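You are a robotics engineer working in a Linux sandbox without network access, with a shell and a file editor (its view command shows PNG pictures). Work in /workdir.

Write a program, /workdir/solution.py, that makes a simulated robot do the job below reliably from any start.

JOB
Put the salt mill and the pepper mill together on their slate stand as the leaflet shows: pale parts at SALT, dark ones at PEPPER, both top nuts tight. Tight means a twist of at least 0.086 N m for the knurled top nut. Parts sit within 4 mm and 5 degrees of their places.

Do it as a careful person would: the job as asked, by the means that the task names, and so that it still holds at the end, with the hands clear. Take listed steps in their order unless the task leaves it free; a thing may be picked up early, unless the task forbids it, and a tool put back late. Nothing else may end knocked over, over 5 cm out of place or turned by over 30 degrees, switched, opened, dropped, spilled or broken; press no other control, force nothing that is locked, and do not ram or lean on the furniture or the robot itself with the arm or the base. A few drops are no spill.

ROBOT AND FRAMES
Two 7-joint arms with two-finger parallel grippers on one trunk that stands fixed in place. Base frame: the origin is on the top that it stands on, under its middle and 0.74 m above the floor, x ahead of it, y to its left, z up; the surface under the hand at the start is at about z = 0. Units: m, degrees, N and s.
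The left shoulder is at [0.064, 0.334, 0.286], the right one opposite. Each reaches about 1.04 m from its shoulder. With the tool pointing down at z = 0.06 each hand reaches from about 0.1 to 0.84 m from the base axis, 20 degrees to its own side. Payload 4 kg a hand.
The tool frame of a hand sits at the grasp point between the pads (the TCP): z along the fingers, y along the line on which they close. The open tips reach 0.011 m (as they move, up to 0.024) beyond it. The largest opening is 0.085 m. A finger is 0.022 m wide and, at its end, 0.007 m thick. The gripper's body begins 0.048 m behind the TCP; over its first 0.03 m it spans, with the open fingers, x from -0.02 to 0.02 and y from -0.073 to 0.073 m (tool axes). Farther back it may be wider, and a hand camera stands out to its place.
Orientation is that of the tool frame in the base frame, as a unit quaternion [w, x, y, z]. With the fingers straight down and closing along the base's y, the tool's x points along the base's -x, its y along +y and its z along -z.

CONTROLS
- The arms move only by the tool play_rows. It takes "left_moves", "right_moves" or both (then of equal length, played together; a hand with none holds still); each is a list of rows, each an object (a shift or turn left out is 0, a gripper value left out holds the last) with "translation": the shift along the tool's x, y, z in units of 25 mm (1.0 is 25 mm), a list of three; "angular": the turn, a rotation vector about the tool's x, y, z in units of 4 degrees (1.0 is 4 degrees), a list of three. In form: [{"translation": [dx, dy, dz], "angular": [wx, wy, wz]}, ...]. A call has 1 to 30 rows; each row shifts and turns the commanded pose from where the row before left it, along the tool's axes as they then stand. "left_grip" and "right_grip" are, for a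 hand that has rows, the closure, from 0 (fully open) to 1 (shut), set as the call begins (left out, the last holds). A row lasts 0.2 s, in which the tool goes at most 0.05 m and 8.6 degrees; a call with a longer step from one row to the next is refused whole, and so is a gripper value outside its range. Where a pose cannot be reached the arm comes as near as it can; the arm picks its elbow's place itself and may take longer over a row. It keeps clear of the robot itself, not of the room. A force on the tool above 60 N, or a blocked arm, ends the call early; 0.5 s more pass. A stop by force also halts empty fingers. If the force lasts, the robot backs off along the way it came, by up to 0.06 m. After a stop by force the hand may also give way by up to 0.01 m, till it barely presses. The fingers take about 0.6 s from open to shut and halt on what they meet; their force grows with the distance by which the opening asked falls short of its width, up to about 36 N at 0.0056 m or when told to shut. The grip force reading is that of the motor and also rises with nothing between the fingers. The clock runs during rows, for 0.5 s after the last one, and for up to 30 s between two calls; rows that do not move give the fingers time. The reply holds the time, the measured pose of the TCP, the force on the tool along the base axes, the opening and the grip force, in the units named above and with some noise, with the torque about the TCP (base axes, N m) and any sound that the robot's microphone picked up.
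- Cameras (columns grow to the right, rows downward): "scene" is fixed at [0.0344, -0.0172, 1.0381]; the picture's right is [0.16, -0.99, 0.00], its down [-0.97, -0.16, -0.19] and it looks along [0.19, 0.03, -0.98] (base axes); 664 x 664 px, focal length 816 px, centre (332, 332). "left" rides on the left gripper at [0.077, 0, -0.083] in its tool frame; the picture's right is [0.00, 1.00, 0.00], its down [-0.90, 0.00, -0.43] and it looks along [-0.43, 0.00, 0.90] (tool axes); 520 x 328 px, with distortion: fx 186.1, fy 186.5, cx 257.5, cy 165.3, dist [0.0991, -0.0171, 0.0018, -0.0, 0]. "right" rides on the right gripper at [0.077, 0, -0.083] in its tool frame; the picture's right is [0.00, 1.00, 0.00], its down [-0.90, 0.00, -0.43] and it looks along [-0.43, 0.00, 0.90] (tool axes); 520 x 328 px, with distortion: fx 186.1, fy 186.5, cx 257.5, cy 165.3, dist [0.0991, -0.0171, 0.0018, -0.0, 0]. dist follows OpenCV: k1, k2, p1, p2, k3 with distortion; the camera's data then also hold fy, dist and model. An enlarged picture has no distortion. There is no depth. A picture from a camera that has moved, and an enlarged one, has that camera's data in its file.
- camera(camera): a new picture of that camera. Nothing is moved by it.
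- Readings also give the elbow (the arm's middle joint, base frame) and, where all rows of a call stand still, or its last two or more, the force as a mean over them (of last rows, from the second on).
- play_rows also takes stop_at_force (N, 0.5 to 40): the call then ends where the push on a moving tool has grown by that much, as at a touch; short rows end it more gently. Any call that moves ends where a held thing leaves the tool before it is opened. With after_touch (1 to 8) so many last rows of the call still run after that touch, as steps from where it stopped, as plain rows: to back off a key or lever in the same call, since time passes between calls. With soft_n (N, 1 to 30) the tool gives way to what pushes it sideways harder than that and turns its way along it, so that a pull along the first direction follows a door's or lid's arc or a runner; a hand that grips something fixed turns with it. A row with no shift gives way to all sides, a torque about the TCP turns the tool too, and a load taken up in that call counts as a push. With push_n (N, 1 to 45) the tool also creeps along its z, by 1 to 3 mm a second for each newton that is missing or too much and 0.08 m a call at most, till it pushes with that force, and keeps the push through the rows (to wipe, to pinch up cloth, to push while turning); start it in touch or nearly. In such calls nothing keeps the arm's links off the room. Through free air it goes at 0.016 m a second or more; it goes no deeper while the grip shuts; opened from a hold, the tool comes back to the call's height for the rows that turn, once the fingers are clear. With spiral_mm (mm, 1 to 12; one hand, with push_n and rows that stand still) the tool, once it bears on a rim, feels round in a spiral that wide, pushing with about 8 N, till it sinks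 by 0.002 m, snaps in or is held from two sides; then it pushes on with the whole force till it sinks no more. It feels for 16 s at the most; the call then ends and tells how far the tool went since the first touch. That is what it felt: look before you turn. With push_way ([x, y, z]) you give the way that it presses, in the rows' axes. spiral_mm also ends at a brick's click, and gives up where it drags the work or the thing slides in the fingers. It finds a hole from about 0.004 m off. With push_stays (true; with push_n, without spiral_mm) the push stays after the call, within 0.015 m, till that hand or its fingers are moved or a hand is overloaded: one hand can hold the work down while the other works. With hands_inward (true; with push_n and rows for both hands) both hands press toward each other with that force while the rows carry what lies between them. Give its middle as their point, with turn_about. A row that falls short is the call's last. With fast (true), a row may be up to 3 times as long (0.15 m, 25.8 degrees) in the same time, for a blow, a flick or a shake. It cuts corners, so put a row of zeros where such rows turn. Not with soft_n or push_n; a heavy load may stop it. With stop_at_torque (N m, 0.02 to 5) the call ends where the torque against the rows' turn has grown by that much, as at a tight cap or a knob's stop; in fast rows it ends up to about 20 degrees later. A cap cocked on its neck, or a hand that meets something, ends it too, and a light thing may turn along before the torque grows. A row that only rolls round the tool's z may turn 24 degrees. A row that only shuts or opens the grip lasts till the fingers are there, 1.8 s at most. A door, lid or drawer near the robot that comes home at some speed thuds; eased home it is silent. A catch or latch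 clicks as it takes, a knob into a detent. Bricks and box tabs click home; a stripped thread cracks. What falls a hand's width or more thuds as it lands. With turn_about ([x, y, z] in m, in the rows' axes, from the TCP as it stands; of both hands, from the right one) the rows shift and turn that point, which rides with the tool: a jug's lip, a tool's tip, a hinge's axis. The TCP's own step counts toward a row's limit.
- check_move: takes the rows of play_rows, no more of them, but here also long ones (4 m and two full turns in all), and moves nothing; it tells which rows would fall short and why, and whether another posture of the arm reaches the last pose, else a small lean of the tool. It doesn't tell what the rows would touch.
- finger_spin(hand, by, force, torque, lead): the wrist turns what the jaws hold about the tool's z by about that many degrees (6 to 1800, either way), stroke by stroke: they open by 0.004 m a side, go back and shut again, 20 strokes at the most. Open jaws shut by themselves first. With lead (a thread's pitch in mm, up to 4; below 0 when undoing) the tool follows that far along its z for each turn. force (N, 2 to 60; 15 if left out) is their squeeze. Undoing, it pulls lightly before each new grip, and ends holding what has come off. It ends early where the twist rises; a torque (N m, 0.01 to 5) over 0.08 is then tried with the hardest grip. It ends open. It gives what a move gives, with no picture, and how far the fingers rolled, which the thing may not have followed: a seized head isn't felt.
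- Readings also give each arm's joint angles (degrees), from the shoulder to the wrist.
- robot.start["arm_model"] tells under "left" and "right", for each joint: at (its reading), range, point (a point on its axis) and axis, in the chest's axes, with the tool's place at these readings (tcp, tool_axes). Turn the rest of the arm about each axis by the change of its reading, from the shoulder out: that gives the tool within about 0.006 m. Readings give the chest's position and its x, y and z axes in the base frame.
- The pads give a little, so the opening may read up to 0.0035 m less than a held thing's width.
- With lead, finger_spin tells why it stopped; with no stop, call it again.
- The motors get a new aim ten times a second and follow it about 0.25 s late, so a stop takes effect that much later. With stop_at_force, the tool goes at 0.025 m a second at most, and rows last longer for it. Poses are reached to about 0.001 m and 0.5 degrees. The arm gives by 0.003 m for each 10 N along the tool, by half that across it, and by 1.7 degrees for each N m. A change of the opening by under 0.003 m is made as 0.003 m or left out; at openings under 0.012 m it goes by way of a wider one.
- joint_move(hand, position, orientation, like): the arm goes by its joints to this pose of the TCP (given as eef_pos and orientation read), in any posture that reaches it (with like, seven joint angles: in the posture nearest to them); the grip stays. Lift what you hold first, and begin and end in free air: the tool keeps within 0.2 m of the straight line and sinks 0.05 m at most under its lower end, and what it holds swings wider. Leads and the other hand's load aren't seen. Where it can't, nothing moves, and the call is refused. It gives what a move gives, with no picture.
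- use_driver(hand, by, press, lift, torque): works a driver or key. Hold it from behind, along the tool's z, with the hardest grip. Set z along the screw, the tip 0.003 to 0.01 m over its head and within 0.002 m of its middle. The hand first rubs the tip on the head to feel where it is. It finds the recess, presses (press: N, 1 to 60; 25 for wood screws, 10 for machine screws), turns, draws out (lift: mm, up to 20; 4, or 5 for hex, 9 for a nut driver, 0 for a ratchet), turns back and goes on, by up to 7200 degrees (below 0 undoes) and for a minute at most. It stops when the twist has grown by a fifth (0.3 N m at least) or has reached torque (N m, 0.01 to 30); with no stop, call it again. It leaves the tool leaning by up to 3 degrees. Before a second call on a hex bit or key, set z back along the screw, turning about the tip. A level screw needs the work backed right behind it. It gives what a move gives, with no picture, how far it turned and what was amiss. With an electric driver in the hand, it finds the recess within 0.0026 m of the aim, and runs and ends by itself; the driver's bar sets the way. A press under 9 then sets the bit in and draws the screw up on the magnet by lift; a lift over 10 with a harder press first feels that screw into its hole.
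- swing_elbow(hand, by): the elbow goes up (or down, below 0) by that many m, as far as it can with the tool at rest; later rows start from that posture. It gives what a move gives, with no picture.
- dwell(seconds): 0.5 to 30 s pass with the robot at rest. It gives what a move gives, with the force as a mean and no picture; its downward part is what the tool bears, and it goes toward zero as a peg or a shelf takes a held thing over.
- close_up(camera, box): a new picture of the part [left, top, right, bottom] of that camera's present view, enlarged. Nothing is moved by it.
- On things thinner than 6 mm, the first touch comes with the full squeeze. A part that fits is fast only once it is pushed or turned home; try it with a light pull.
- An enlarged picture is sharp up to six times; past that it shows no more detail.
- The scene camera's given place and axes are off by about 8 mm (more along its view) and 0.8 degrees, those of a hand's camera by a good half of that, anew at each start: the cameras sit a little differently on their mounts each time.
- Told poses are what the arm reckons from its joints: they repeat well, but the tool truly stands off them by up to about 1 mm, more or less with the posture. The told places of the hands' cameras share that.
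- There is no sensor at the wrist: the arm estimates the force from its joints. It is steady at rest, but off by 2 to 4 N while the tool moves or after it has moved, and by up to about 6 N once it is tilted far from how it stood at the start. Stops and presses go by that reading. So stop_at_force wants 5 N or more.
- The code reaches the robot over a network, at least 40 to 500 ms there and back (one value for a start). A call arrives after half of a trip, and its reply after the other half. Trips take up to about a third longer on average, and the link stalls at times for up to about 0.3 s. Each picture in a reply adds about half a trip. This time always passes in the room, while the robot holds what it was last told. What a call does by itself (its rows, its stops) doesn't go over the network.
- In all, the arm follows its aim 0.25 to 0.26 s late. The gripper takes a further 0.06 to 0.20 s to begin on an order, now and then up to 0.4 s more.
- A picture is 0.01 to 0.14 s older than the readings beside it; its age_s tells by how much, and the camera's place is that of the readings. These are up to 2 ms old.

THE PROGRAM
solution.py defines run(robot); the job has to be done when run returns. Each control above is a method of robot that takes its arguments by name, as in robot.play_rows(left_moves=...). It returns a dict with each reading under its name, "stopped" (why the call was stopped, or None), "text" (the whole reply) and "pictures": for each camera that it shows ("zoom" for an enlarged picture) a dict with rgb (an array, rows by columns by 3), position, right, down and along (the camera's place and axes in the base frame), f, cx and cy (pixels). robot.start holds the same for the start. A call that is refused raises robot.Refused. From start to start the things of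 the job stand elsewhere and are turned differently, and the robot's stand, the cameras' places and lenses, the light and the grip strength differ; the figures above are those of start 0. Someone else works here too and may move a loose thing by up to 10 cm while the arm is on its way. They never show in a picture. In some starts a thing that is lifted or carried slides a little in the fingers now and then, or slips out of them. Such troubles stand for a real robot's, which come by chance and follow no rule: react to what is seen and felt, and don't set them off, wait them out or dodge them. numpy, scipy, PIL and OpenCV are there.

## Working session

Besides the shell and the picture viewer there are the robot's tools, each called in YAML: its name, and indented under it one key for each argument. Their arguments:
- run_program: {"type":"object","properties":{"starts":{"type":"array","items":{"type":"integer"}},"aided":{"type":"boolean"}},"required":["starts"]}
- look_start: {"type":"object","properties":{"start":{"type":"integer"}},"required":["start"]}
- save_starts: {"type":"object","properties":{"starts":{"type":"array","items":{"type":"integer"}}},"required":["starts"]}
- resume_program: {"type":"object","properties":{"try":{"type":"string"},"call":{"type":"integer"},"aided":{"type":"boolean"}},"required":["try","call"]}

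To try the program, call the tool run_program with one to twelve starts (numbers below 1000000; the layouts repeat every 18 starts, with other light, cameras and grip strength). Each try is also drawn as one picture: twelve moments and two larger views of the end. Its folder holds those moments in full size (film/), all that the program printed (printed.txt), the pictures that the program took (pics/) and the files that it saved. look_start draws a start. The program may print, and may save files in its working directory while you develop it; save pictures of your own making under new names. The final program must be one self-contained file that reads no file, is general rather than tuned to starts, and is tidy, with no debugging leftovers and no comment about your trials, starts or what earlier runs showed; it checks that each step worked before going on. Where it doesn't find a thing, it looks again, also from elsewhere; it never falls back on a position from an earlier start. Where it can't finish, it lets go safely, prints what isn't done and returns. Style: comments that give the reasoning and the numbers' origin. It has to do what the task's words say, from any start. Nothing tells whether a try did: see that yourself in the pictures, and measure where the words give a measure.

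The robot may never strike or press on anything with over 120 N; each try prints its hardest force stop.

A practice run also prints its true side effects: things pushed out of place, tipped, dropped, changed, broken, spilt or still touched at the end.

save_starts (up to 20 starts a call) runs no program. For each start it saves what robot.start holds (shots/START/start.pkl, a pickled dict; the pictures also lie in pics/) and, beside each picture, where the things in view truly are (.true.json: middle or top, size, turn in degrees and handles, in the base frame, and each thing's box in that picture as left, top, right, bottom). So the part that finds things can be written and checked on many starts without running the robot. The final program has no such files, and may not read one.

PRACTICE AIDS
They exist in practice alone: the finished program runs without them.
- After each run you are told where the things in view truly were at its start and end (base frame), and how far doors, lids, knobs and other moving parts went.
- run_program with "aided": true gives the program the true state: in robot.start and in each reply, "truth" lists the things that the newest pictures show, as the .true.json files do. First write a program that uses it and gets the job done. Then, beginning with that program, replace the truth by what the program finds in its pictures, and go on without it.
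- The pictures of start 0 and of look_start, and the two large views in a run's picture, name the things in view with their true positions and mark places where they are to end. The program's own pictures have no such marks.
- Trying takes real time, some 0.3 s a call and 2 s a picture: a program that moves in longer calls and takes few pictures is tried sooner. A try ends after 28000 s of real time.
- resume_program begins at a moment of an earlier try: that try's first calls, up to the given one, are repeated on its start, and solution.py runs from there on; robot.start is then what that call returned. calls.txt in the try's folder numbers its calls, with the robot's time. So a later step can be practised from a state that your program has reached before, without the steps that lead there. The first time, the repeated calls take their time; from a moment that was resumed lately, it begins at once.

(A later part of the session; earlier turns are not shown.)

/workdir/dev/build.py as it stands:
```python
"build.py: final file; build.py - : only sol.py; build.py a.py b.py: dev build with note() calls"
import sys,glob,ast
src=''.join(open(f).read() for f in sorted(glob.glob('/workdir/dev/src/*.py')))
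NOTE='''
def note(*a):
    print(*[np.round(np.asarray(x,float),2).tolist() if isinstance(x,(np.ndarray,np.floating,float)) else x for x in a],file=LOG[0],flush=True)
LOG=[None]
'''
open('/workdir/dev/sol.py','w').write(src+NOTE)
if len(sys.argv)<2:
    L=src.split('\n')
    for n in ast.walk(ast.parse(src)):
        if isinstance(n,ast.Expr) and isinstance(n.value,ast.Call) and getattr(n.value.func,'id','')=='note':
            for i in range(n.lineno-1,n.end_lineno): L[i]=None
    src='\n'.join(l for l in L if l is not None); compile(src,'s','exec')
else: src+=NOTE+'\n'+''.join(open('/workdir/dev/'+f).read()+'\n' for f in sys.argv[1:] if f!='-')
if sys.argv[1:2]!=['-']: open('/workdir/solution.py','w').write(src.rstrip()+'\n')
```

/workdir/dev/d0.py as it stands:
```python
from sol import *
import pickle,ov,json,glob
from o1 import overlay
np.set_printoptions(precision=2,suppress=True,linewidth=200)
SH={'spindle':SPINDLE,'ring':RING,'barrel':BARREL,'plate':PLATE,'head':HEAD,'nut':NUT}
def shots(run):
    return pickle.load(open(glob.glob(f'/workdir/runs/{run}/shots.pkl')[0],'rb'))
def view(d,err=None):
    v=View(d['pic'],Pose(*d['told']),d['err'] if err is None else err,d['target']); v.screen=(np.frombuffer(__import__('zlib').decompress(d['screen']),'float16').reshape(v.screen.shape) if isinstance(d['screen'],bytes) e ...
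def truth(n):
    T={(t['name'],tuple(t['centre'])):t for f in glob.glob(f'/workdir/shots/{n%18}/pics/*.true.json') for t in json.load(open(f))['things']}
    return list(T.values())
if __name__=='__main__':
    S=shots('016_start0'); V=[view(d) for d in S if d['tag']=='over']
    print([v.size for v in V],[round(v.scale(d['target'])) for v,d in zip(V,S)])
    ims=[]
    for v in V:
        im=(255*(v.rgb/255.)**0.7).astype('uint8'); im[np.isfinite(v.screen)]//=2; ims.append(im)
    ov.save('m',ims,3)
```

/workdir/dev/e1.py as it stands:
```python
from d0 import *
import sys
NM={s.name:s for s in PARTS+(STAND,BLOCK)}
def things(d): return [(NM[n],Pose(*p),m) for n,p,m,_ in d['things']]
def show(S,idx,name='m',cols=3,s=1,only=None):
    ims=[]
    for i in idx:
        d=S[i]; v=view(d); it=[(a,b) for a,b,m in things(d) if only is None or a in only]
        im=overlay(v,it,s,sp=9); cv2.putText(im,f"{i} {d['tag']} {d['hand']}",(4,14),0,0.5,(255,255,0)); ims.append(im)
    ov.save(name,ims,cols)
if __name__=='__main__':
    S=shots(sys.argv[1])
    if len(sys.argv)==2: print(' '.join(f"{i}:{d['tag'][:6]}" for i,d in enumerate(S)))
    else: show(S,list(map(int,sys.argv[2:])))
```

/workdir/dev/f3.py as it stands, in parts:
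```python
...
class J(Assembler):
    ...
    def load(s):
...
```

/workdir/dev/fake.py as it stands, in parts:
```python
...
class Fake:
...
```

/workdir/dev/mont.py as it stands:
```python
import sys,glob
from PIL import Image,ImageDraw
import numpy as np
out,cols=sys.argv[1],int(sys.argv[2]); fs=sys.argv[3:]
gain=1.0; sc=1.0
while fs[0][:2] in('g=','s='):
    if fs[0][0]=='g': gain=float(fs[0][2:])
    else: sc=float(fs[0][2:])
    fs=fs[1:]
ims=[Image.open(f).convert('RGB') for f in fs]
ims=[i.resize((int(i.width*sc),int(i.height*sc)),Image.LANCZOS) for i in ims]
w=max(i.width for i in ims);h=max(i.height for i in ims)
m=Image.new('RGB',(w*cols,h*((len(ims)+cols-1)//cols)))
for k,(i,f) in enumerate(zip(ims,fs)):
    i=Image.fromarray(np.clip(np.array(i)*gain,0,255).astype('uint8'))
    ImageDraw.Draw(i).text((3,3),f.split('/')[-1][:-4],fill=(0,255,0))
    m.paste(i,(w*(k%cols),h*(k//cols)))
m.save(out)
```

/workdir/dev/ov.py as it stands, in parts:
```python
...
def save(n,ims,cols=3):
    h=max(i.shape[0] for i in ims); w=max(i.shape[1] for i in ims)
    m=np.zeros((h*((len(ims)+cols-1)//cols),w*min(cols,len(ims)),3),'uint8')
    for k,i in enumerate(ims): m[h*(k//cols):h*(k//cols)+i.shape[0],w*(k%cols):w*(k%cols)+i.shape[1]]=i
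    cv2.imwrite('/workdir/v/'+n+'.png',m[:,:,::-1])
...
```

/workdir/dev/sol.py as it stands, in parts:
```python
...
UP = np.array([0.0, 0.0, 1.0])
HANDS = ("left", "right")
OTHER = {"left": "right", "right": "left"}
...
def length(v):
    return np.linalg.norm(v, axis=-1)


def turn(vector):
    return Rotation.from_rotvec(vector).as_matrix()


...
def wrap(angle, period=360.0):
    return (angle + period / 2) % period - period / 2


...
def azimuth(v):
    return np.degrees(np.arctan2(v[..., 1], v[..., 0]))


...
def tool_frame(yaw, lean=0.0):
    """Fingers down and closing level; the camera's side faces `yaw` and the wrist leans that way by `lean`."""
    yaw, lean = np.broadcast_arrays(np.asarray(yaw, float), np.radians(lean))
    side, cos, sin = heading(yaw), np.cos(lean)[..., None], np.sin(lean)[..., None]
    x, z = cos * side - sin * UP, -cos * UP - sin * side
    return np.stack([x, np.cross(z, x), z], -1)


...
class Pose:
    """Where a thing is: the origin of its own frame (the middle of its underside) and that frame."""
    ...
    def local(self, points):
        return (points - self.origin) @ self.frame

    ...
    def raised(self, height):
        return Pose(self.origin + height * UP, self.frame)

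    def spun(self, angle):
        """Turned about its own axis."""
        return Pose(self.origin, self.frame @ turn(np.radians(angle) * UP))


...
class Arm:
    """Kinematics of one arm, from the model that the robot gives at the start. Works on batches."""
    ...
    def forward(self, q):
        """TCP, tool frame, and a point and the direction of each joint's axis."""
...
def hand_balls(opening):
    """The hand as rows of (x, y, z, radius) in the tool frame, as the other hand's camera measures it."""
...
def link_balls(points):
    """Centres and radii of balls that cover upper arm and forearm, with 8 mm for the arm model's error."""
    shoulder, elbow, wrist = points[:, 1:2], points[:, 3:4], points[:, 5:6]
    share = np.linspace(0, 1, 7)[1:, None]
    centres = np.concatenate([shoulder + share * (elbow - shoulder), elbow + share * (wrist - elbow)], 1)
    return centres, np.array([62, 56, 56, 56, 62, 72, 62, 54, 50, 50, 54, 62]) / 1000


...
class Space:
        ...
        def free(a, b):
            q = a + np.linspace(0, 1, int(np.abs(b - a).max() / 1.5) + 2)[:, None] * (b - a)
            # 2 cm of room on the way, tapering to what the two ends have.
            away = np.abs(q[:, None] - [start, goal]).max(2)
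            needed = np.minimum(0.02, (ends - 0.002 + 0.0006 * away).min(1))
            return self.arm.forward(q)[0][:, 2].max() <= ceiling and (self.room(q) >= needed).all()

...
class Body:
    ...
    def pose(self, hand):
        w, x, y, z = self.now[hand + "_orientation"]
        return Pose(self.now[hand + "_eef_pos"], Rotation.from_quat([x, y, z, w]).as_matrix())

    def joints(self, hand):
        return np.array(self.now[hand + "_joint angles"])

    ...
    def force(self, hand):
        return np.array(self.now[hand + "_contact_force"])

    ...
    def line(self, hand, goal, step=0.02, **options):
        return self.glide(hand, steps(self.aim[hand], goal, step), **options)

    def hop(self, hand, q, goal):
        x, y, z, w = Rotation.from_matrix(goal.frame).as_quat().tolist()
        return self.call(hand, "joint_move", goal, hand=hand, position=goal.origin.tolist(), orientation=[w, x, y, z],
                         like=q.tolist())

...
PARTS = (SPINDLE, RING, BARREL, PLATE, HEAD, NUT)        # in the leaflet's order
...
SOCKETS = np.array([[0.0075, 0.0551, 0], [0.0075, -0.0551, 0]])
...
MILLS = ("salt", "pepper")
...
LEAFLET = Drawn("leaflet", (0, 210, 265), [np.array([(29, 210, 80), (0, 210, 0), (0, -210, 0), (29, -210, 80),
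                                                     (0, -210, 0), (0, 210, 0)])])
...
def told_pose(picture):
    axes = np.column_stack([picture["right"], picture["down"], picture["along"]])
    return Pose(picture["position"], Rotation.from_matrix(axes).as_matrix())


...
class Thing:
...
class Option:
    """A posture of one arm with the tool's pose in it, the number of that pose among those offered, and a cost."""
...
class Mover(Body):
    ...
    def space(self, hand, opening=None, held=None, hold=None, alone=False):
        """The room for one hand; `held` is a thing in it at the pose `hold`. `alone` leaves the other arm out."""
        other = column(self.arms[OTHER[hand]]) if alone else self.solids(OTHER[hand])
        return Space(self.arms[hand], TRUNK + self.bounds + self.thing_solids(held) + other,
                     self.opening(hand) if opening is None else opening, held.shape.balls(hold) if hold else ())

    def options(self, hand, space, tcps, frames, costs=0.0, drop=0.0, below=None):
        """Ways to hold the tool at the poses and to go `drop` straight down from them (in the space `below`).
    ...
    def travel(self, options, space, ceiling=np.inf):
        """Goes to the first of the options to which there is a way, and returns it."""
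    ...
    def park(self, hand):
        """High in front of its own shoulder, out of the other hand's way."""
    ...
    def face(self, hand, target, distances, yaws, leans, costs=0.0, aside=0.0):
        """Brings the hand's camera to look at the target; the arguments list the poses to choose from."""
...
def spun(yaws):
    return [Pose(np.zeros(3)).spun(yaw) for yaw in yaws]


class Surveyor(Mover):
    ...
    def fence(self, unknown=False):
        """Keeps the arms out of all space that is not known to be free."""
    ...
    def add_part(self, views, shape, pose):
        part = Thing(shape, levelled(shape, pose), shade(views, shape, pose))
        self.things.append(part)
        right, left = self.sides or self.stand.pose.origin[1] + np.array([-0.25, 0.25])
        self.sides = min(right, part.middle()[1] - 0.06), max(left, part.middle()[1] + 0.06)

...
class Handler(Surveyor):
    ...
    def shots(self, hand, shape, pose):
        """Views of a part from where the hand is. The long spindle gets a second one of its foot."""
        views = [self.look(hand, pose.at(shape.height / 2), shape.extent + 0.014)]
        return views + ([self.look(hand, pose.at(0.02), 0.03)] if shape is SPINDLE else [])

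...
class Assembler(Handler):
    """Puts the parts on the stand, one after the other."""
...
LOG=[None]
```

View /workdir/runs/018_start0/film.png

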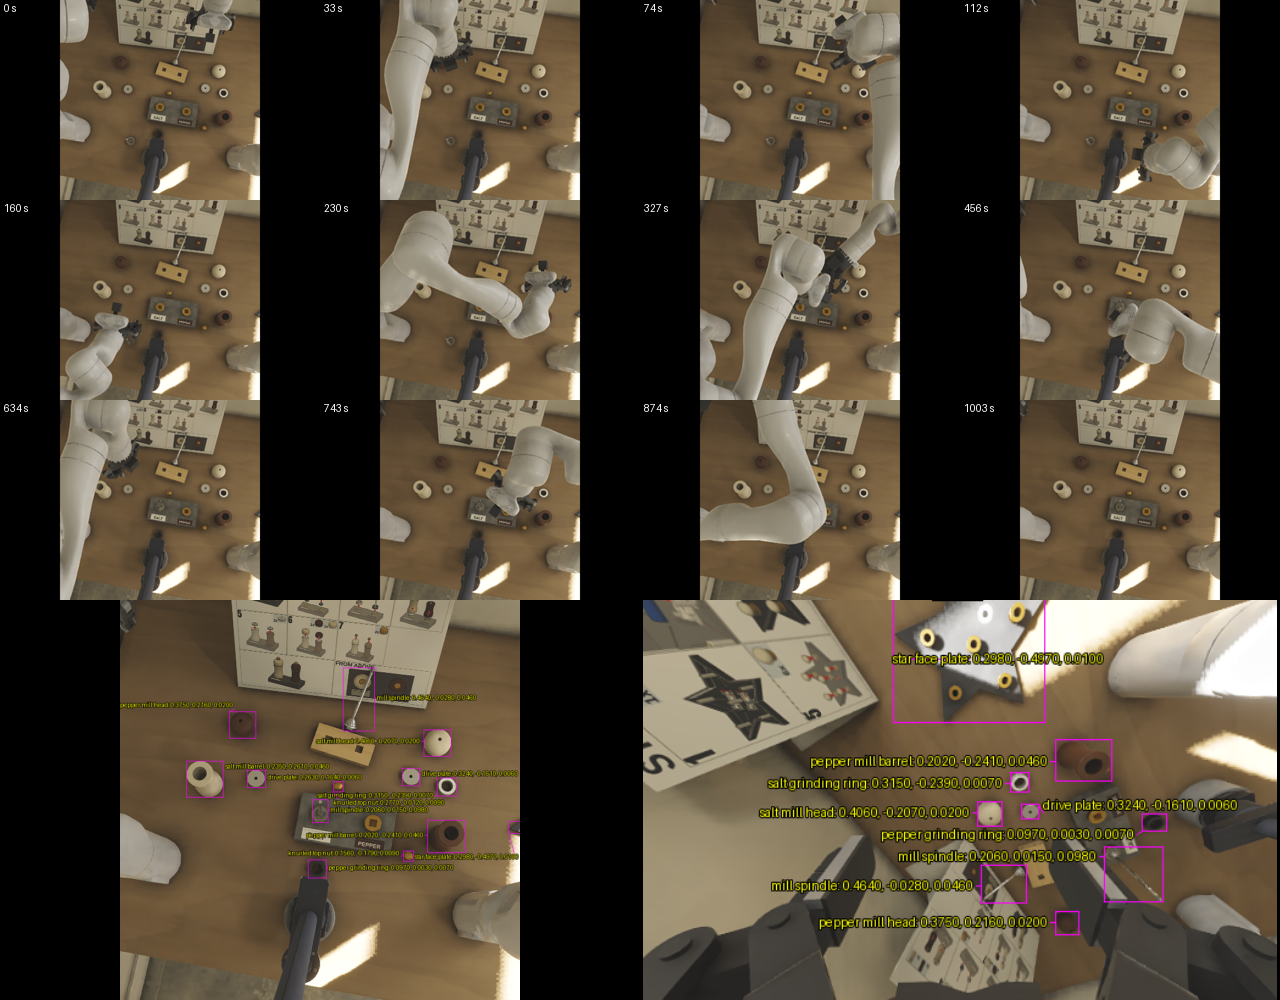

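```bash
cd /workdir/dev; cat > e3.py <<'E'
from e1 import *
import fake,sol
sol.LOG[0]=sys.stdout
def restore(run,i,S=None,cls=Assembler):
    S=S or shots(run); d=S[i]; n=int(run.split('start')[1])
    r=fake.Fake(n if n<18 else n%18); r.now.update(d['now']); r.now['stopped']=None
    j=cls(r); j.now=r.now
    for h in HANDS: j.aim[h]=r.aim[h]=j.pose(h)
    for n_,p,m,sh in d['things']:
        t=Thing(NM[n_],Pose(*p),sh); t.mill=m
        if n_=='stand': j.stand=t
        if n_=='block': j.block=t
        if NM[n_] in PARTS: j.add_part([],t.shape,t.pose); j.things[-1]=t
        else: j.things.append(t)
    j.stands={h:Pose(*p) for h,p in d['stands'].items()}; j.sockets=dict(zip(MILLS,SOCKETS))
    for l in open(f'/workdir/runs/{run}/notes.txt'):
        if l.startswith('leaflet'):
            a,b=l[8:].split(']'); j.leaflet=Thing(LEAFLET,Pose(np.array(eval(a+']'))/1e3).spun(float(b.split()[0]))); break
    for h in HANDS: j.errors[h]=[x['err'] for x in S[:i+1] if x['hand']==h][-1]
    j.fence(); return j,S
if __name__=='__main__':
  for run,i,rd in (('018_start0',104,6),('018_start14',103,6)):
    j,S=restore(run,i); j.fence(True); hop=j.hop
    def hop2(h,q,g):
        q0=j.joints(h)
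        for s in (0.33,0.66,1):
            qq=q0+(q-q0)*s; t,f,p,_=j.arms[h].forward(qq); print(qq.round(),'elbow',p[0,3],'wrist',p[0,5],'tcp',t[0])
        print(); return hop(h,q,g)
    j.hop=hop2
    yaws, leans, distances = (a.ravel() for a in np.meshgrid(np.arange(0, 360, 30.0), [-12, 0, 15], [0.39, 0.45]))
    target=np.array([.05,.3,.02]); costs = np.abs(wrap(yaws - azimuth(target) - 135 * rd)) / 1.5 + np.abs(leans + 5) + 600 * distances
    print(run,j.sides); j.face('left',target,distances,yaws,leans,costs)
E
python3 e3.py; grep -n -A12 "^3[0-9][0-9] 854" ../runs/018_start0/calls.txt | tr '\n' ';';  grep -A14 " 793.[2-9]" ../runs/018_start14/calls.txt | tr '\n' ';'
```

```text
018_start0 (np.float64(-0.3008576915602248), np.float64(0.31811024775771707))
[ -16.  -21.  -12.  119.   -7.   77. -111.] elbow [-0.09  0.3   0.68] wrist [0.22 0.32 0.63] tcp [0.25 0.3  0.32]
[ -27.  -21.  -23.  116.  -14.   75. -106.] elbow [-0.08  0.27  0.68] wrist [0.23 0.3  0.64] tcp [0.28 0.27 0.33]
[ -39.  -20.  -34.  114.  -21.   74. -100.] elbow [-0.06  0.24  0.68] wrist [0.25 0.28 0.64] tcp [0.31 0.24 0.34]

[-51. -20. -45. 111. -28.  72. -94.] elbow [-0.04  0.22  0.68] wrist [0.27 0.27 0.65] tcp [0.35 0.21 0.35]
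[-63. -20. -55. 108. -35.  70. -88.] elbow [-0.02  0.2   0.68] wrist [0.29 0.25 0.64] tcp [0.38 0.18 0.36]
[-75. -20. -67. 105. -42.  69. -82.] elbow [0.01 0.19 0.68] wrist [0.32 0.25 0.64] tcp [0.42 0.15 0.37]

[-87. -20. -77. 102. -49.  67. -77.] elbow [0.04 0.18 0.68] wrist [0.35 0.24 0.64] tcp [0.46 0.13 0.37]
[-98. -20. -88. 100. -56.  65. -71.] elbow [0.07 0.18 0.68] wrist [0.37 0.25 0.63] tcp [0.5  0.11 0.39]
[-110.  -20.  -99.   97.  -63.   64.  -65.] elbow [0.1  0.19 0.68] wrist [0.4  0.25 0.63] tcp [0.55 0.1  0.4 ]

[-108.  -25.  -93.   95.  -51.   68.  -62.] elbow [0.11 0.15 0.66] wrist [0.41 0.24 0.63] tcp [0.53 0.15 0.36]
[-106.  -30.  -87.   93.  -40.   73.  -58.] elbow [0.11 0.12 0.65] wrist [0.41 0.22 0.64] tcp [0.5  0.21 0.34]
[-104.  -36.  -80.   91.  -28.   79.  -54.] elbow [0.11 0.09 0.62] wrist [0.4  0.2  0.65] tcp [0.47 0.27 0.35]

[-102.  -41.  -74.   89.  -16.   84.  -51.] elbow [0.11 0.05 0.6 ] wrist [0.39 0.18 0.66] tcp [0.42 0.33 0.38]
[-100.  -46.  -67.   88.   -5.   88.  -47.] elbow [0.11 0.03 0.57] wrist [0.38 0.15 0.66] tcp [0.37 0.36 0.44]
[-98. -51. -61.  86.   7.  94. -44.] elbow [0.1  0.   0.54] wrist [0.36 0.11 0.67] tcp [0.31 0.37 0.51]

[-96. -57. -55.  84.  18.  99. -40.] elbow [ 0.09 -0.02  0.51] wrist [0.34 0.08 0.68] tcp [0.24 0.35 0.57]
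[-94. -62. -48.  82.  30. 104. -37.] elbow [ 0.08 -0.04  0.48] wrist [0.31 0.03 0.68] tcp [0.16 0.3  0.63]
[-92. -67. -42.  80.  42. 109. -33.] elbow [ 0.07 -0.06  0.45] wrist [ 0.28 -0.01  0.67] tcp [0.08 0.23 0.66]

[-97. -60. -27.  87.  37. 105. -31.] elbow [ 0.1  -0.03  0.49] wrist [0.23 0.11 0.74] tcp [0.01 0.3  0.64]
[-101.  -53.  -13.   95.   32.  102.  -29.] elbow [ 0.12 -0.    0.54] wrist [0.15 0.21 0.77] tcp [-0.05  0.35  0.58]
[-106.  -46.    2.  102.   27.   98.  -27.] elbow [0.14 0.04 0.58] wrist [0.06 0.29 0.75] tcp [-0.1   0.36  0.5 ]

[-110.  -39.   17.  109.   22.   95.  -25.] elbow [0.14 0.08 0.62] wrist [-0.03  0.33  0.71] tcp [-0.12  0.34  0.42]
[-114.  -31.   31.  116.   17.   92.  -23.] elbow [0.14 0.13 0.65] wrist [-0.1   0.33  0.65] tcp [-0.1   0.32  0.34]
[-119.  -24.   46.  124.   12.   88.  -21.] elbow [0.13 0.18 0.67] wrist [-0.14  0.3   0.59] tcp [-0.06  0.3   0.29]

018_start14 (np.float64(-0.28343946973878176), np.float64(0.26010943160813904))
[ -16.  -21.  -12.  119.   -7.   77. -111.] elbow [-0.09  0.29  0.68] wrist [0.22 0.32 0.63] tcp [0.25 0.3  0.32]
[ -28.  -21.  -23.  117.  -14.   75. -105.] elbow [-0.08  0.26  0.68] wrist [0.23 0.3  0.64] tcp [0.28 0.27 0.33]
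[-40. -20. -34. 114. -21.  74. -99.] elbow [-0.06  0.24  0.68] wrist [0.25 0.28 0.64] tcp [0.31 0.24 0.34]

[-52. -20. -45. 111. -28.  72. -93.] elbow [-0.04  0.22  0.68] wrist [0.27 0.27 0.64] tcp [0.35 0.21 0.35]
[-64. -20. -56. 108. -35.  70. -87.] elbow [-0.01  0.2   0.68] wrist [0.29 0.26 0.64] tcp [0.38 0.18 0.35]
[-76. -20. -67. 106. -42.  69. -81.] elbow [0.01 0.19 0.68] wrist [0.32 0.25 0.64] tcp [0.42 0.15 0.36]

[-88. -20. -78. 103. -49.  67. -75.] elbow [0.04 0.18 0.68] wrist [0.35 0.25 0.63] tcp [0.46 0.13 0.37]
[-100.  -20.  -89.  100.  -56.   65.  -70.] elbow [0.07 0.18 0.68] wrist [0.38 0.25 0.63] tcp [0.5  0.12 0.38]
[-112.  -20. -100.   98.  -63.   64.  -64.] elbow [0.1  0.19 0.68] wrist [0.4  0.26 0.62] tcp [0.55 0.1  0.4 ]

[-109.  -30.  -91.   94.  -48.   71.  -61.] elbow [0.12 0.12 0.65] wrist [0.41 0.23 0.62] tcp [0.52 0.17 0.34]
[-106.  -39.  -81.   91.  -33.   78.  -59.] elbow [0.12 0.07 0.61] wrist [0.41 0.18 0.63] tcp [0.49 0.25 0.34]
[-103.  -50.  -72.   87.  -18.   85.  -57.] elbow [0.12 0.01 0.55] wrist [0.4  0.12 0.64] tcp [0.43 0.31 0.39]

[-100.  -59.  -62.   84.   -3.   92.  -55.] elbow [ 0.11 -0.03  0.49] wrist [0.38 0.06 0.63] tcp [0.37 0.32 0.47]
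[-96. -69. -53.  80.  11.  99. -52.] elbow [ 0.1  -0.06  0.43] wrist [ 0.34 -0.02  0.62] tcp [0.28 0.27 0.56]
[-93. -79. -43.  77.  27. 106. -50.] elbow [ 0.08 -0.08  0.36] wrist [ 0.29 -0.1   0.59] tcp [0.16 0.18 0.61]

[-97. -70. -28.  84.  24. 103. -45.] elbow [ 0.11 -0.06  0.42] wrist [0.25 0.02 0.69] tcp [0.08 0.27 0.62]
[-102.  -61.  -13.   92.   22.  100.  -41.] elbow [ 0.13 -0.03  0.49] wrist [0.17 0.14 0.75] tcp [0.   0.33 0.58]
[-106.  -52.    2.  100.   20.   97.  -36.] elbow [0.15 0.01 0.55] wrist [0.08 0.24 0.75] tcp [-0.06  0.36  0.51]

[-110.  -43.   17.  108.   17.   94.  -31.] elbow [0.15 0.06 0.6 ] wrist [-0.02  0.29  0.72] tcp [-0.1   0.36  0.43]
[-114.  -33.   32.  116.   15.   91.  -26.] elbow [0.15 0.12 0.64] wrist [-0.1   0.31  0.66] tcp [-0.1   0.33  0.35]
[-119.  -24.   47.  124.   12.   88.  -21.] elbow [0.13 0.18 0.67] wrist [-0.14  0.3   0.59] tcp [-0.06  0.3   0.29]

378:378 854.1 s joint_move;379:379 854.6 s close_up;380-380 862.3 s joint_move;381-381 865.0 s joint_move;382-382 867.7 s joint_move;383-383 870.7 s joint_move;384-384 873.6 s joint_move;385-385 881.5 s joint_move;386-386 884.4 s joint_move;387-387 887.4 s joint_move;388-388 888.9 s joint_move;389-389 891.1 s joint_move;390-390 893.4 s joint_move;391-391 896.1 s joint_move;360 793.2 s joint_move;361 793.6 s close_up;362 804.0 s joint_move;363 806.6 s joint_move;364 809.2 s joint_move;365 811.7 s joint_move;366 814.3 s joint_move;367 824.9 s joint_move;368 827.8 s joint_move;369 830.2 s joint_move;370 832.7 s joint_move;371 835.0 s joint_move;372 838.0 s joint_move;373 838.4 s close_up;374 841.7 s joint_move;375 842.0 s close_up;
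```

```bash
cd /workdir; grep -c . runs/018_start14/calls.txt; ls runs/018_start14/film runs/018_start7/film | tr '\n' ' '; python3 dev/mont.py v/m.png 2 runs/018_start0/film/10_874s.png runs/018_start0/film/11_1003s.png; python3 - <<'E'
import json,glob,pickle
for n in (0,14):
    for f in glob.glob(f'/workdir/shots/{n}/pics/*.true.json'):
        print(n,f[-20:],[(t['name'],t['centre'],t['size']) for t in json.load(open(f))['things'] if not any(w in t['name'] for w in ('mill','nut','ring','plate','block'))])
E
```

```text
711
runs/018_start14/film: 00_0s.png 01_40s.png 02_95s.png 03_140s.png 04_233s.png 05_366s.png 06_504s.png 07_783s.png 08_915s.png 09_1076s.png 10_1325s.png 11_1552s.png  runs/018_start7/film: 00_0s.png 01_48s.png 02_137s.png 03_228s.png 04_374s.png 05_576s.png 06_879s.png 07_1121s.png 08_1382s.png 09_1710s.png 10_2367s.png 11_2643s.png 0 /000_scene.true.json [('leaflet', [0.571, 0.041, 0.133], [0.42, 0.193, 0.265])]
0 /000_right.true.json [('leaflet', [0.571, 0.041, 0.133], [0.42, 0.193, 0.265])]
0 s/000_left.true.json [('leaflet', [0.571, 0.041, 0.133], [0.42, 0.193, 0.265])]
14 /000_scene.true.json [('leaflet', [0.627, 0.01, 0.133], [0.42, 0.193, 0.265])]
14 /000_right.true.json [('leaflet', [0.627, 0.01, 0.133], [0.42, 0.193, 0.265])]
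14 s/000_left.true.json [('leaflet', [0.627, 0.01, 0.133], [0.42, 0.193, 0.265])]
```

View /workdir/v/m.png

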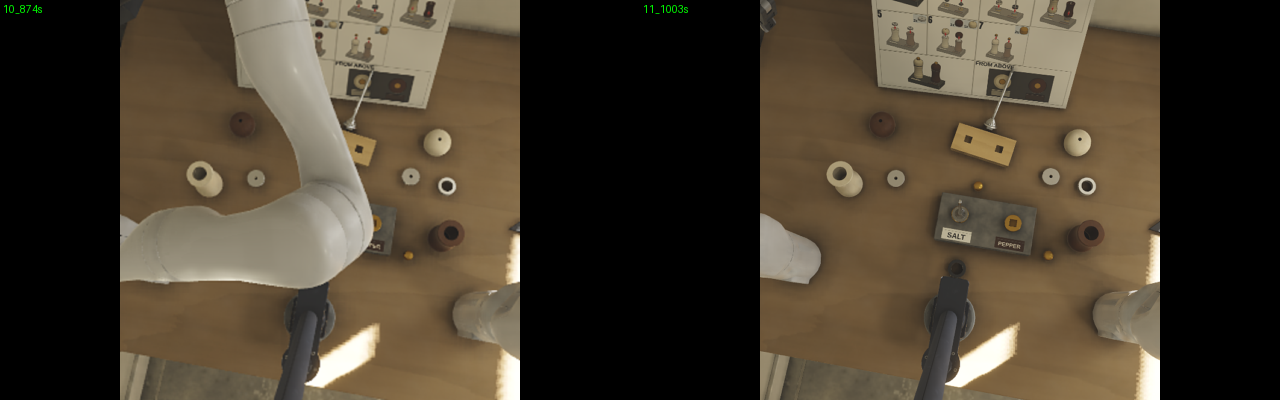

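```bash
cd /workdir/dev; cat > t7.py <<'E'
import pickle
def run(robot):
    LOG[0]=open('notes.txt','w'); j=Assembler(robot); j.fence(True); out=[]
    for hand in HANDS: j.line(hand, j.aim[hand].raised(max(0, 0.37 - j.aim[hand].origin[2])), 0.03)
    j.park('right')
    for hand,tcp,yaw,lean in (('left',(0.3,0.0,0.36),90,110),('left',(0.2,0.05,0.36),180,130),('left',(0.35,0.1,0.36),200,110),('left',(0.2,0.0,0.4),20,110),('right',(0.25,-0.05,0.36),-90,110),('right',(0.3,-0.15,0.36),-120,130)):
        j.park(OTHER[hand]); sp=j.space(hand)
        Y,L=(a.ravel() for a in np.meshgrid(yaw+np.arange(-40,41,10),lean+np.arange(-30,31,10)))
        # camera looks up: turn the tool half round about its z
        F=tool_frame(Y,L)@turn(np.pi*UP)
        o=j.options(hand,sp,np.array(tcp),F,3*np.abs(Y-yaw)+3*np.abs(L-lean))
        o=[x for x in o if j.arms[hand].forward(x.q)[2][0,5,2]<0.62]
        try: j.travel(o,sp,0.5); p=robot.camera(camera=hand)['pictures'][hand]; out.append(p); print(hand,np.round(p['position'],2),np.round(p['along'],2))
        except Trouble as w: print(w)
    pickle.dump(out,open('up.pkl','wb'))
E
python3 build.py t7.py
```

```text
(no output)
```

run_program:
  starts: [0]

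```text
start 0: the program ran to its end; ended at 85 s after 37 calls; force stops 0; side effects: none; picture: runs/019_start0/film.png
truly, at the start (base frame, m): mill spindle middle [0.464, -0.028, 0.046], turned 83.0 degrees; salt grinding ring middle [0.315, -0.239, 0.007], turned -28.0 degrees; salt mill barrel middle [0.235, 0.261, 0.046], turned -121.0 degrees; drive plate middle [0.263, 0.164, 0.006], turned 172.0 degrees; salt mill head middle [0.406, -0.207, 0.02], turned -28.0 degrees; mill spindle middle [0.051, 0.109, 0.069], turned 74.0 degrees; pepper grinding ring middle [0.097, 0.003, 0.007], turned -3.0 degrees; pepper mill barrel middle [0.202, -0.241, 0.046], turned 94.0 degrees; drive plate middle [0.324, -0.161, 0.006], turned 89.0 degrees; pepper mill head middle [0.375, 0.216, 0.02], turned -66.0 degrees; knurled top nut middle [0.277, -0.012, 0.009], turned 66.0 degrees; knurled top nut middle [0.156, -0.179, 0.009], turned 15.0 degrees; leaflet middle [0.571, 0.041, 0.133], turned -87.0 degrees; spindle block middle [0.369, -0.008, 0.009], turned -99.0 degrees; slate mill stand middle [0.198, -0.04, 0.018], turned -90.0 degrees
truly, at the end (base frame, m): mill spindle middle [0.464, -0.028, 0.046], turned 83.0 degrees; salt grinding ring middle [0.315, -0.239, 0.007], turned -28.0 degrees; salt mill barrel middle [0.235, 0.261, 0.046], turned -121.0 degrees; drive plate middle [0.263, 0.164, 0.006], turned 172.0 degrees; mill spindle middle [0.051, 0.109, 0.069], turned 74.0 degrees; pepper grinding ring middle [0.097, 0.003, 0.007], turned -3.0 degrees; pepper mill barrel middle [0.202, -0.241, 0.046], turned 94.0 degrees; drive plate middle [0.324, -0.161, 0.006], turned 89.0 degrees; pepper mill head middle [0.375, 0.216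, 0.02], turned -66.0 degrees; knurled top nut middle [0.277, -0.012, 0.009], turned 66.0 degrees; knurled top nut middle [0.156, -0.179, 0.009], turned 15.0 degrees; slate mill stand middle [0.198, -0.04, 0.018], turned -90.0 degrees; spindle block middle [0.369, -0.008, 0.009], turned -99.0 degrees; leaflet middle [0.571, 0.041, 0.133], turned -87.0 degrees
left [0.32 0.1  0.4 ] [-0.17 -0.98 -0.1 ]
left [0.1  0.07 0.4 ] [ 0.98 -0.17 -0.1 ]
left [0.28 0.08 0.45] [ 0.77  0.28 -0.58]
left [0.28 0.03 0.48] [-0.85 -0.31 -0.43]
right [ 0.26 -0.12  0.45] [-0.14  0.8  -0.58]
there is no free way
```

```bash
cd /workdir/dev; python3 - <<'E'
import pickle,ov
P=pickle.load(open('../runs/019_start0/up.pkl','rb'))
ov.save('m',[p['rgb'] for p in P],3)
E
```

```text
(no output)
```

View /workdir/v/m.png

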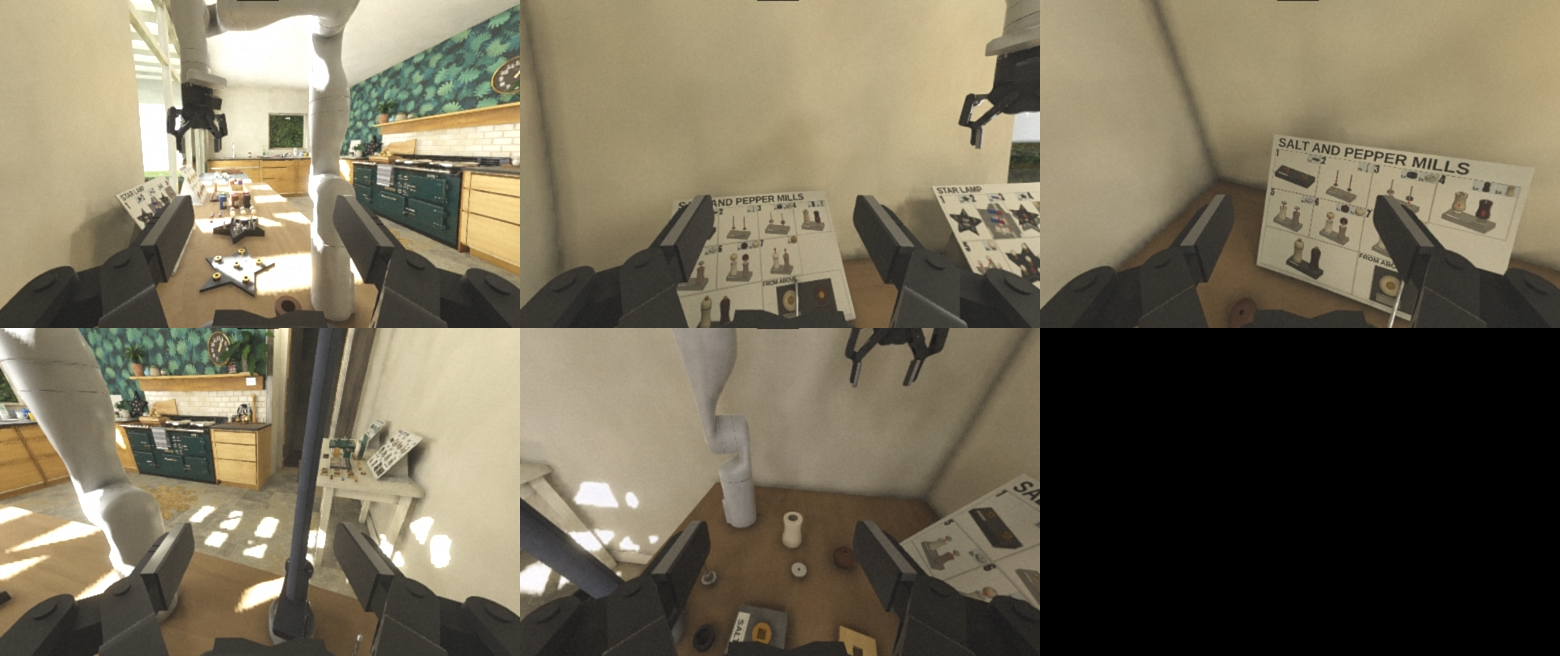

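```bash
cd /workdir/dev; python3 - <<'E'
from e3 import *
import json
st=pickle.load(open('../shots/0/start.pkl','rb')); c=st['pictures']['scene']; A=Arm(st,'left'); print(A.low,A.high)
im=cv2.imread('../runs/018_start0/film/10_874s.png'); print(im.shape)
im=im[:,120:520]; im=cv2.resize(im,(664,664)); im=cv2.copyMakeBorder(im,300,0,200,0,0)
cam=told_pose(c)
for q,col in (([-104,-36,-80,91,-28,79,-54],(0,255,0)),([-100,-46,-67,88,-5,88,-47],(255,0,0)),([-98,-51,-61,86,7,94,-44],(0,0,255)),([-92,-67,-42,80,42,109,-33],(0,255,255))):
    t,f,p,_=A.forward(q); P=np.vstack([p[0,[1,3,5]],t]); L=cam.local(P); u=L[:,:2]/L[:,2:]*c['f']+[c['cx']+200,c['cy']+300]
    cv2.polylines(im,[u.astype('int32')],False,col,2)
cv2.imwrite('../v/m.png',im)
E
```

```text
[-175. -126. -175.    2. -175. -117. -175.] [175. 126. 175. 145. 175. 117. 175.]
(400, 640, 3)
```

View /workdir/v/m.png

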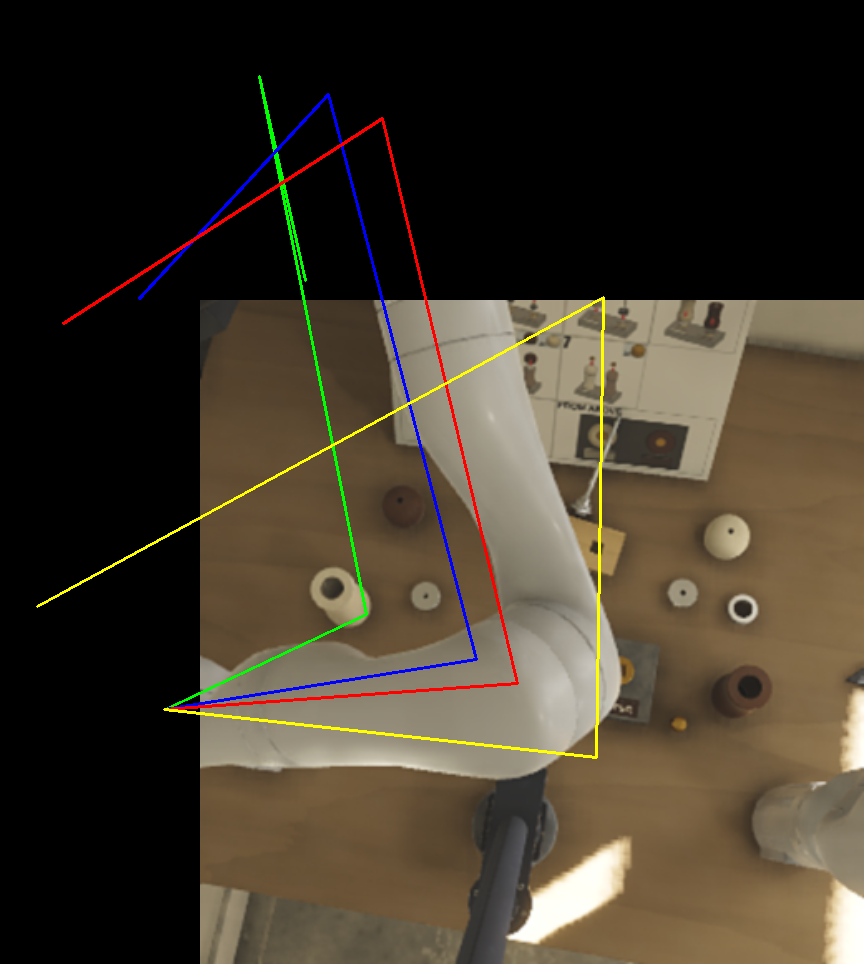

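```bash
cd /workdir/dev; cat > e4.py <<'E'
from e3 import *
rows=[]
for run in sorted(glob.glob('../runs/01[678]_start*')):
    try: S=pickle.load(open(run+'/shots.pkl','rb'))
    except Exception: continue
    n=int(run.split('start')[1]); st=pickle.load(open(f'../shots/{n}/start.pkl','rb')); A={h:Arm(st,h) for h in HANDS}
    for i,d in enumerate(S):
        for h in HANDS:
            t,f,p,_=A[h].forward(d['now'][h+'_joint angles']); c,r=link_balls(p); B=hand_balls(0.085)
            c=np.vstack([c[0],t+B[:,:3]@f[0].T]); r=np.r_[r,B[:,3]]
            g=length(c[:,:2])-r; k=g.argmin(); rows.append((g[k],*c[k],r[k],k,n,i,h=='left'))
    del S
R=np.array(rows); R=R[np.argsort(R[:,0])]; np.set_printoptions(precision=3); print(len(R)); print(R[:28])
E
python3 e4.py
```

```text
3476
[[ -0.041   0.002   0.031   0.576   0.072   5.      9.     63.      1.   ]
 [ -0.039   0.032   0.009   0.556   0.072   5.     16.     17.      1.   ]
 [ -0.037   0.014  -0.032   0.495   0.072   5.     16.    104.      1.   ]
 [ -0.037   0.014  -0.032   0.495   0.072   5.     16.    105.      1.   ]
 [ -0.036   0.034  -0.011   0.56    0.072   5.      7.     84.      0.   ]
 [ -0.033   0.036  -0.015   0.564   0.072   5.      7.    344.      0.   ]
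 [ -0.029  -0.007   0.042   0.586   0.072   5.      1.     33.      1.   ]
 [ -0.029  -0.007   0.042   0.586   0.072   5.      1.     32.      1.   ]
 [ -0.027   0.013   0.033   0.585   0.062   6.      0.     41.      1.   ]
 [ -0.027   0.017   0.042   0.59    0.072   5.      9.     70.      1.   ]
 [ -0.027   0.022  -0.008   0.596   0.05    8.      1.    115.      0.   ]
 [ -0.026   0.008   0.045   0.591   0.072   5.      2.     99.      1.   ]
 [ -0.026   0.008   0.045   0.591   0.072   5.      2.     98.      1.   ]
 [ -0.026   0.03    0.034   0.584   0.072   5.     15.     97.      1.   ]
 [ -0.023   0.046  -0.015   0.528   0.072   5.      9.     66.      1.   ]
 [ -0.023   0.018   0.046   0.593   0.072   5.      0.     16.      1.   ]
 [ -0.022   0.03   -0.04    0.59    0.072   5.      7.    148.      0.   ]
 [ -0.021   0.038  -0.034   0.584   0.072   5.      7.    337.      0.   ]
 [ -0.021   0.04   -0.01    0.587   0.062   6.      1.    105.      0.   ]
 [ -0.021   0.023   0.046   0.595   0.072   5.      5.     16.      1.   ]
 [ -0.02    0.022   0.047   0.595   0.072   5.      5.     16.      1.   ]
 [ -0.02    0.012  -0.051   0.597   0.072   5.     14.     14.      0.   ]
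 [ -0.019   0.01   -0.052   0.598   0.072   5.      6.     14.      0.   ]
 [ -0.019   0.011  -0.052   0.598   0.072   5.      1.     14.      0.   ]
 [ -0.019   0.012  -0.052   0.598   0.072   5.      3.     14.      0.   ]
 [ -0.018   0.011  -0.053   0.599   0.072   5.      8.     14.      0.   ]
 [ -0.018   0.012  -0.053   0.599   0.072   5.      4.     14.      0.   ]
 [ -0.017   0.009  -0.054   0.6     0.072   5.      1.     14.      0.   ]]
```

```bash
cd /workdir/dev; cat > e5.py <<'E'
from e3 import *
from scipy.spatial import cKDTree
def balls(A,q,op=0.085):
    t,f,p,_=A.forward(q); c,r=link_balls(p); B=hand_balls(op); B=B[B[:,3]>0.01]
    return np.vstack([c[0],t+B[:,:3]@f[0].T]),np.r_[r,B[:,3]]
allb=[]
for run in sorted(glob.glob('../runs/01[678]_start*')):
    try: S=pickle.load(open(run+'/shots.pkl','rb'))
    except Exception: continue
    n=int(run.split('start')[1]); st=pickle.load(open(f'../shots/{n}/start.pkl','rb')); A={h:Arm(st,h) for h in HANDS}
    o=[np.array(t['centre'])*[1,1,0] for t in truth(n) if 'slate' in t['name']][0]
    for i,d in enumerate(S):
        h=d['hand']; c,r=balls(A[h],d['now'][h+'_joint angles']); allb.append(np.c_[c-o,r,0*r+n])
    del S
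B=np.vstack(allb); np.save('/tmp/free.npy',B)
print('top z by x (rows) and y (cols), stand frame')
ys=np.arange(-.5,.6,.1); print('    ',ys)
for x in np.arange(-.45,.5,.1):
    print(round(x,2),np.array([(B[m,2]+B[m,3]).max(initial=0) for y in ys for m in [(np.abs(B[:,0]-x)<.05)&(np.abs(B[:,1]-y)<.05)]]))
print('max y by z',[(round(z,1),round((B[m,1]+B[m,3]).max(initial=0),2)) for z in np.arange(.1,.8,.1) for m in [np.abs(B[:,2]-z)<.05]])
st=pickle.load(open(f'../shots/0/start.pkl','rb')); A=Arm(st,'left'); c,r=balls(A,[-98,-51,-61,86,7,94,-44]); c-=[.198,-.04,0]
for k in range(len(c)):
    out=(length(B[:,:3]-c[k])+r[k]-B[:,3]).min()
    if out>0.03 : print(k,c[k],r[k],round(out,3))
E
python3 e5.py
```

```text
top z by x (rows) and y (cols), stand frame
     [-0.5 -0.4 -0.3 -0.2 -0.1 -0.   0.1  0.2  0.3  0.4  0.5]
-0.45 [0.   0.71 0.72 0.71 0.67 0.   0.62 0.71 0.72 0.71 0.  ]
-0.35 [0.   0.75 0.76 0.76 0.74 0.71 0.73 0.76 0.76 0.76 0.38]
-0.25 [0.76 0.78 0.78 0.78 0.77 0.74 0.77 0.77 0.77 0.78 0.  ]
-0.15 [0.61 0.78 0.78 0.78 0.76 0.73 0.76 0.78 0.78 0.78 0.  ]
-0.05 [0.76 0.77 0.77 0.77 0.75 0.71 0.74 0.76 0.77 0.77 0.5 ]
0.05 [0.71 0.72 0.74 0.73 0.71 0.68 0.73 0.73 0.75 0.73 0.5 ]
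0.15 [0.43 0.68 0.71 0.7  0.69 0.68 0.73 0.74 0.74 0.71 0.5 ]
0.25 [0.26 0.5  0.69 0.68 0.55 0.68 0.68 0.68 0.68 0.69 0.5 ]
0.35 [0.   0.   0.5  0.5  0.44 0.47 0.49 0.44 0.45 0.5  0.  ]
0.45 [0. 0. 0. 0. 0. 0. 0. 0. 0. 0. 0.]
max y by z [(np.float64(0.1), np.float64(0.39)), (np.float64(0.2), np.float64(0.41)), (np.float64(0.3), np.float64(0.49)), (np.float64(0.4), np.float64(0.53)), (np.float64(0.5), np.float64(0.52)), (np.float64(0.6), np.float64(0.51)), (np.float64(0.7), np.float64(0.52))]
11 [0.16 0.15 0.67] 0.062 0.037
```

```bash
cd /workdir/dev; cat > t8.py <<'E'
import pickle
def run(robot):
    LOG[0]=open('notes.txt','w'); j=Assembler(robot); j.fence(True); out=[]
    for hand in HANDS: j.line(hand, j.aim[hand].raised(max(0, 0.37 - j.aim[hand].origin[2])), 0.03)
    j.park('right'); h='left'; A=j.arms[h]
    Q=np.array([[-4,-21,-1,122,0,78,-117],[-110,-20,-99,97,-63,64,-65],[-92,-67,-42,80,42,109,-33],[-119,-24,46,124,12,88,-21]],float)
    t,f,_,_=A.forward(Q[0]); j.travel([Option(h,Q[0],Pose(t[0],f[0]),0,0)],j.space(h))
    for a,b,n in zip(Q,Q[1:],(3,3,2)):
        for i in range(1,n+1):
            q=a+(b-a)*i/n; t,f,_,_=A.forward(q)
            try: stop=j.hop(h,q,Pose(t[0],f[0]))
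            except Trouble as w: print(w); return
            print(np.round(j.joints(h)-q),np.round(j.force(h)),j.now['clock'])
            if stop:
                print(j.now['text'][:900]); robot.camera(camera='left'); robot.camera(camera='right'); robot.camera(camera='scene'); return
E
python3 build.py t8.py
```

```text
(no output)
```

run_program:
  starts: [0]

```text
start 0: the program ran to its end; ended at 37 s after 13 calls; force stops 0; side effects: none; picture: runs/020_start0/film.png
truly, at the start (base frame, m): mill spindle middle [0.464, -0.028, 0.046], turned 83.0 degrees; salt grinding ring middle [0.315, -0.239, 0.007], turned -28.0 degrees; salt mill barrel middle [0.235, 0.261, 0.046], turned -121.0 degrees; drive plate middle [0.263, 0.164, 0.006], turned 172.0 degrees; salt mill head middle [0.406, -0.207, 0.02], turned -28.0 degrees; mill spindle middle [0.051, 0.109, 0.069], turned 74.0 degrees; pepper grinding ring middle [0.097, 0.003, 0.007], turned -3.0 degrees; pepper mill barrel middle [0.202, -0.241, 0.046], turned 94.0 degrees; drive plate middle [0.324, -0.161, 0.006], turned 89.0 degrees; pepper mill head middle [0.375, 0.216, 0.02], turned -66.0 degrees; knurled top nut middle [0.277, -0.012, 0.009], turned 66.0 degrees; knurled top nut middle [0.156, -0.179, 0.009], turned 15.0 degrees; leaflet middle [0.571, 0.041, 0.133], turned -87.0 degrees; spindle block middle [0.369, -0.008, 0.009], turned -99.0 degrees; slate mill stand middle [0.198, -0.04, 0.018], turned -90.0 degrees
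truly, at the end (base frame, m): mill spindle middle [0.464, -0.028, 0.046], turned 83.0 degrees; salt grinding ring middle [0.315, -0.239, 0.007], turned -28.0 degrees; salt mill barrel middle [0.235, 0.261, 0.046], turned -121.0 degrees; drive plate middle [0.263, 0.164, 0.006], turned 172.0 degrees; salt mill head middle [0.406, -0.207, 0.02], turned -28.0 degrees; mill spindle middle [0.051, 0.109, 0.069], turned 74.0 degrees; pepper grinding ring middle [0.097, 0.003, 0.007], turned -3.0 degrees; pepper mill barrel middle [0.202, -0.241, 0.046], turned 94.0 degrees; drive plate middle [0.324, -0.161, 0.006], turned 89.0 degrees; pepper mill head middle [0.375, 0.216, 0.02], turned -66.0 degrees; knurled top nut middle [0.277, -0.012, 0.009], turned 66.0 degrees; knurled top nut middle [0.156, -0.179, 0.009], turned 15.0 degrees; star face plate middle [0.298, -0.497, 0.01], turned -54.0 degrees
[ 1.  0.  0.  0.  0. -0. -0.] [0. 0. 1.] 14.4
[ 1.  1. -0. -0.  1. -1. -1.] [-1.  0.  2.] 16.9
[ 1. -1.  2.  0. -1.  1.  1.] [-1. -3.  3.] 19.4
[-0. -0.  0.  0. -0.  0.  0.] [3. 1. 0.] 22.2
[ 0.  0. -0.  0.  0. -0. -1.] [ 0.  4. -3.] 25.0
[108. 121. -71.  -0. -88.   8. 103.] [ 1.  5. -4.] 36.6
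joint_move was refused: it found no way there; nothing moved
```

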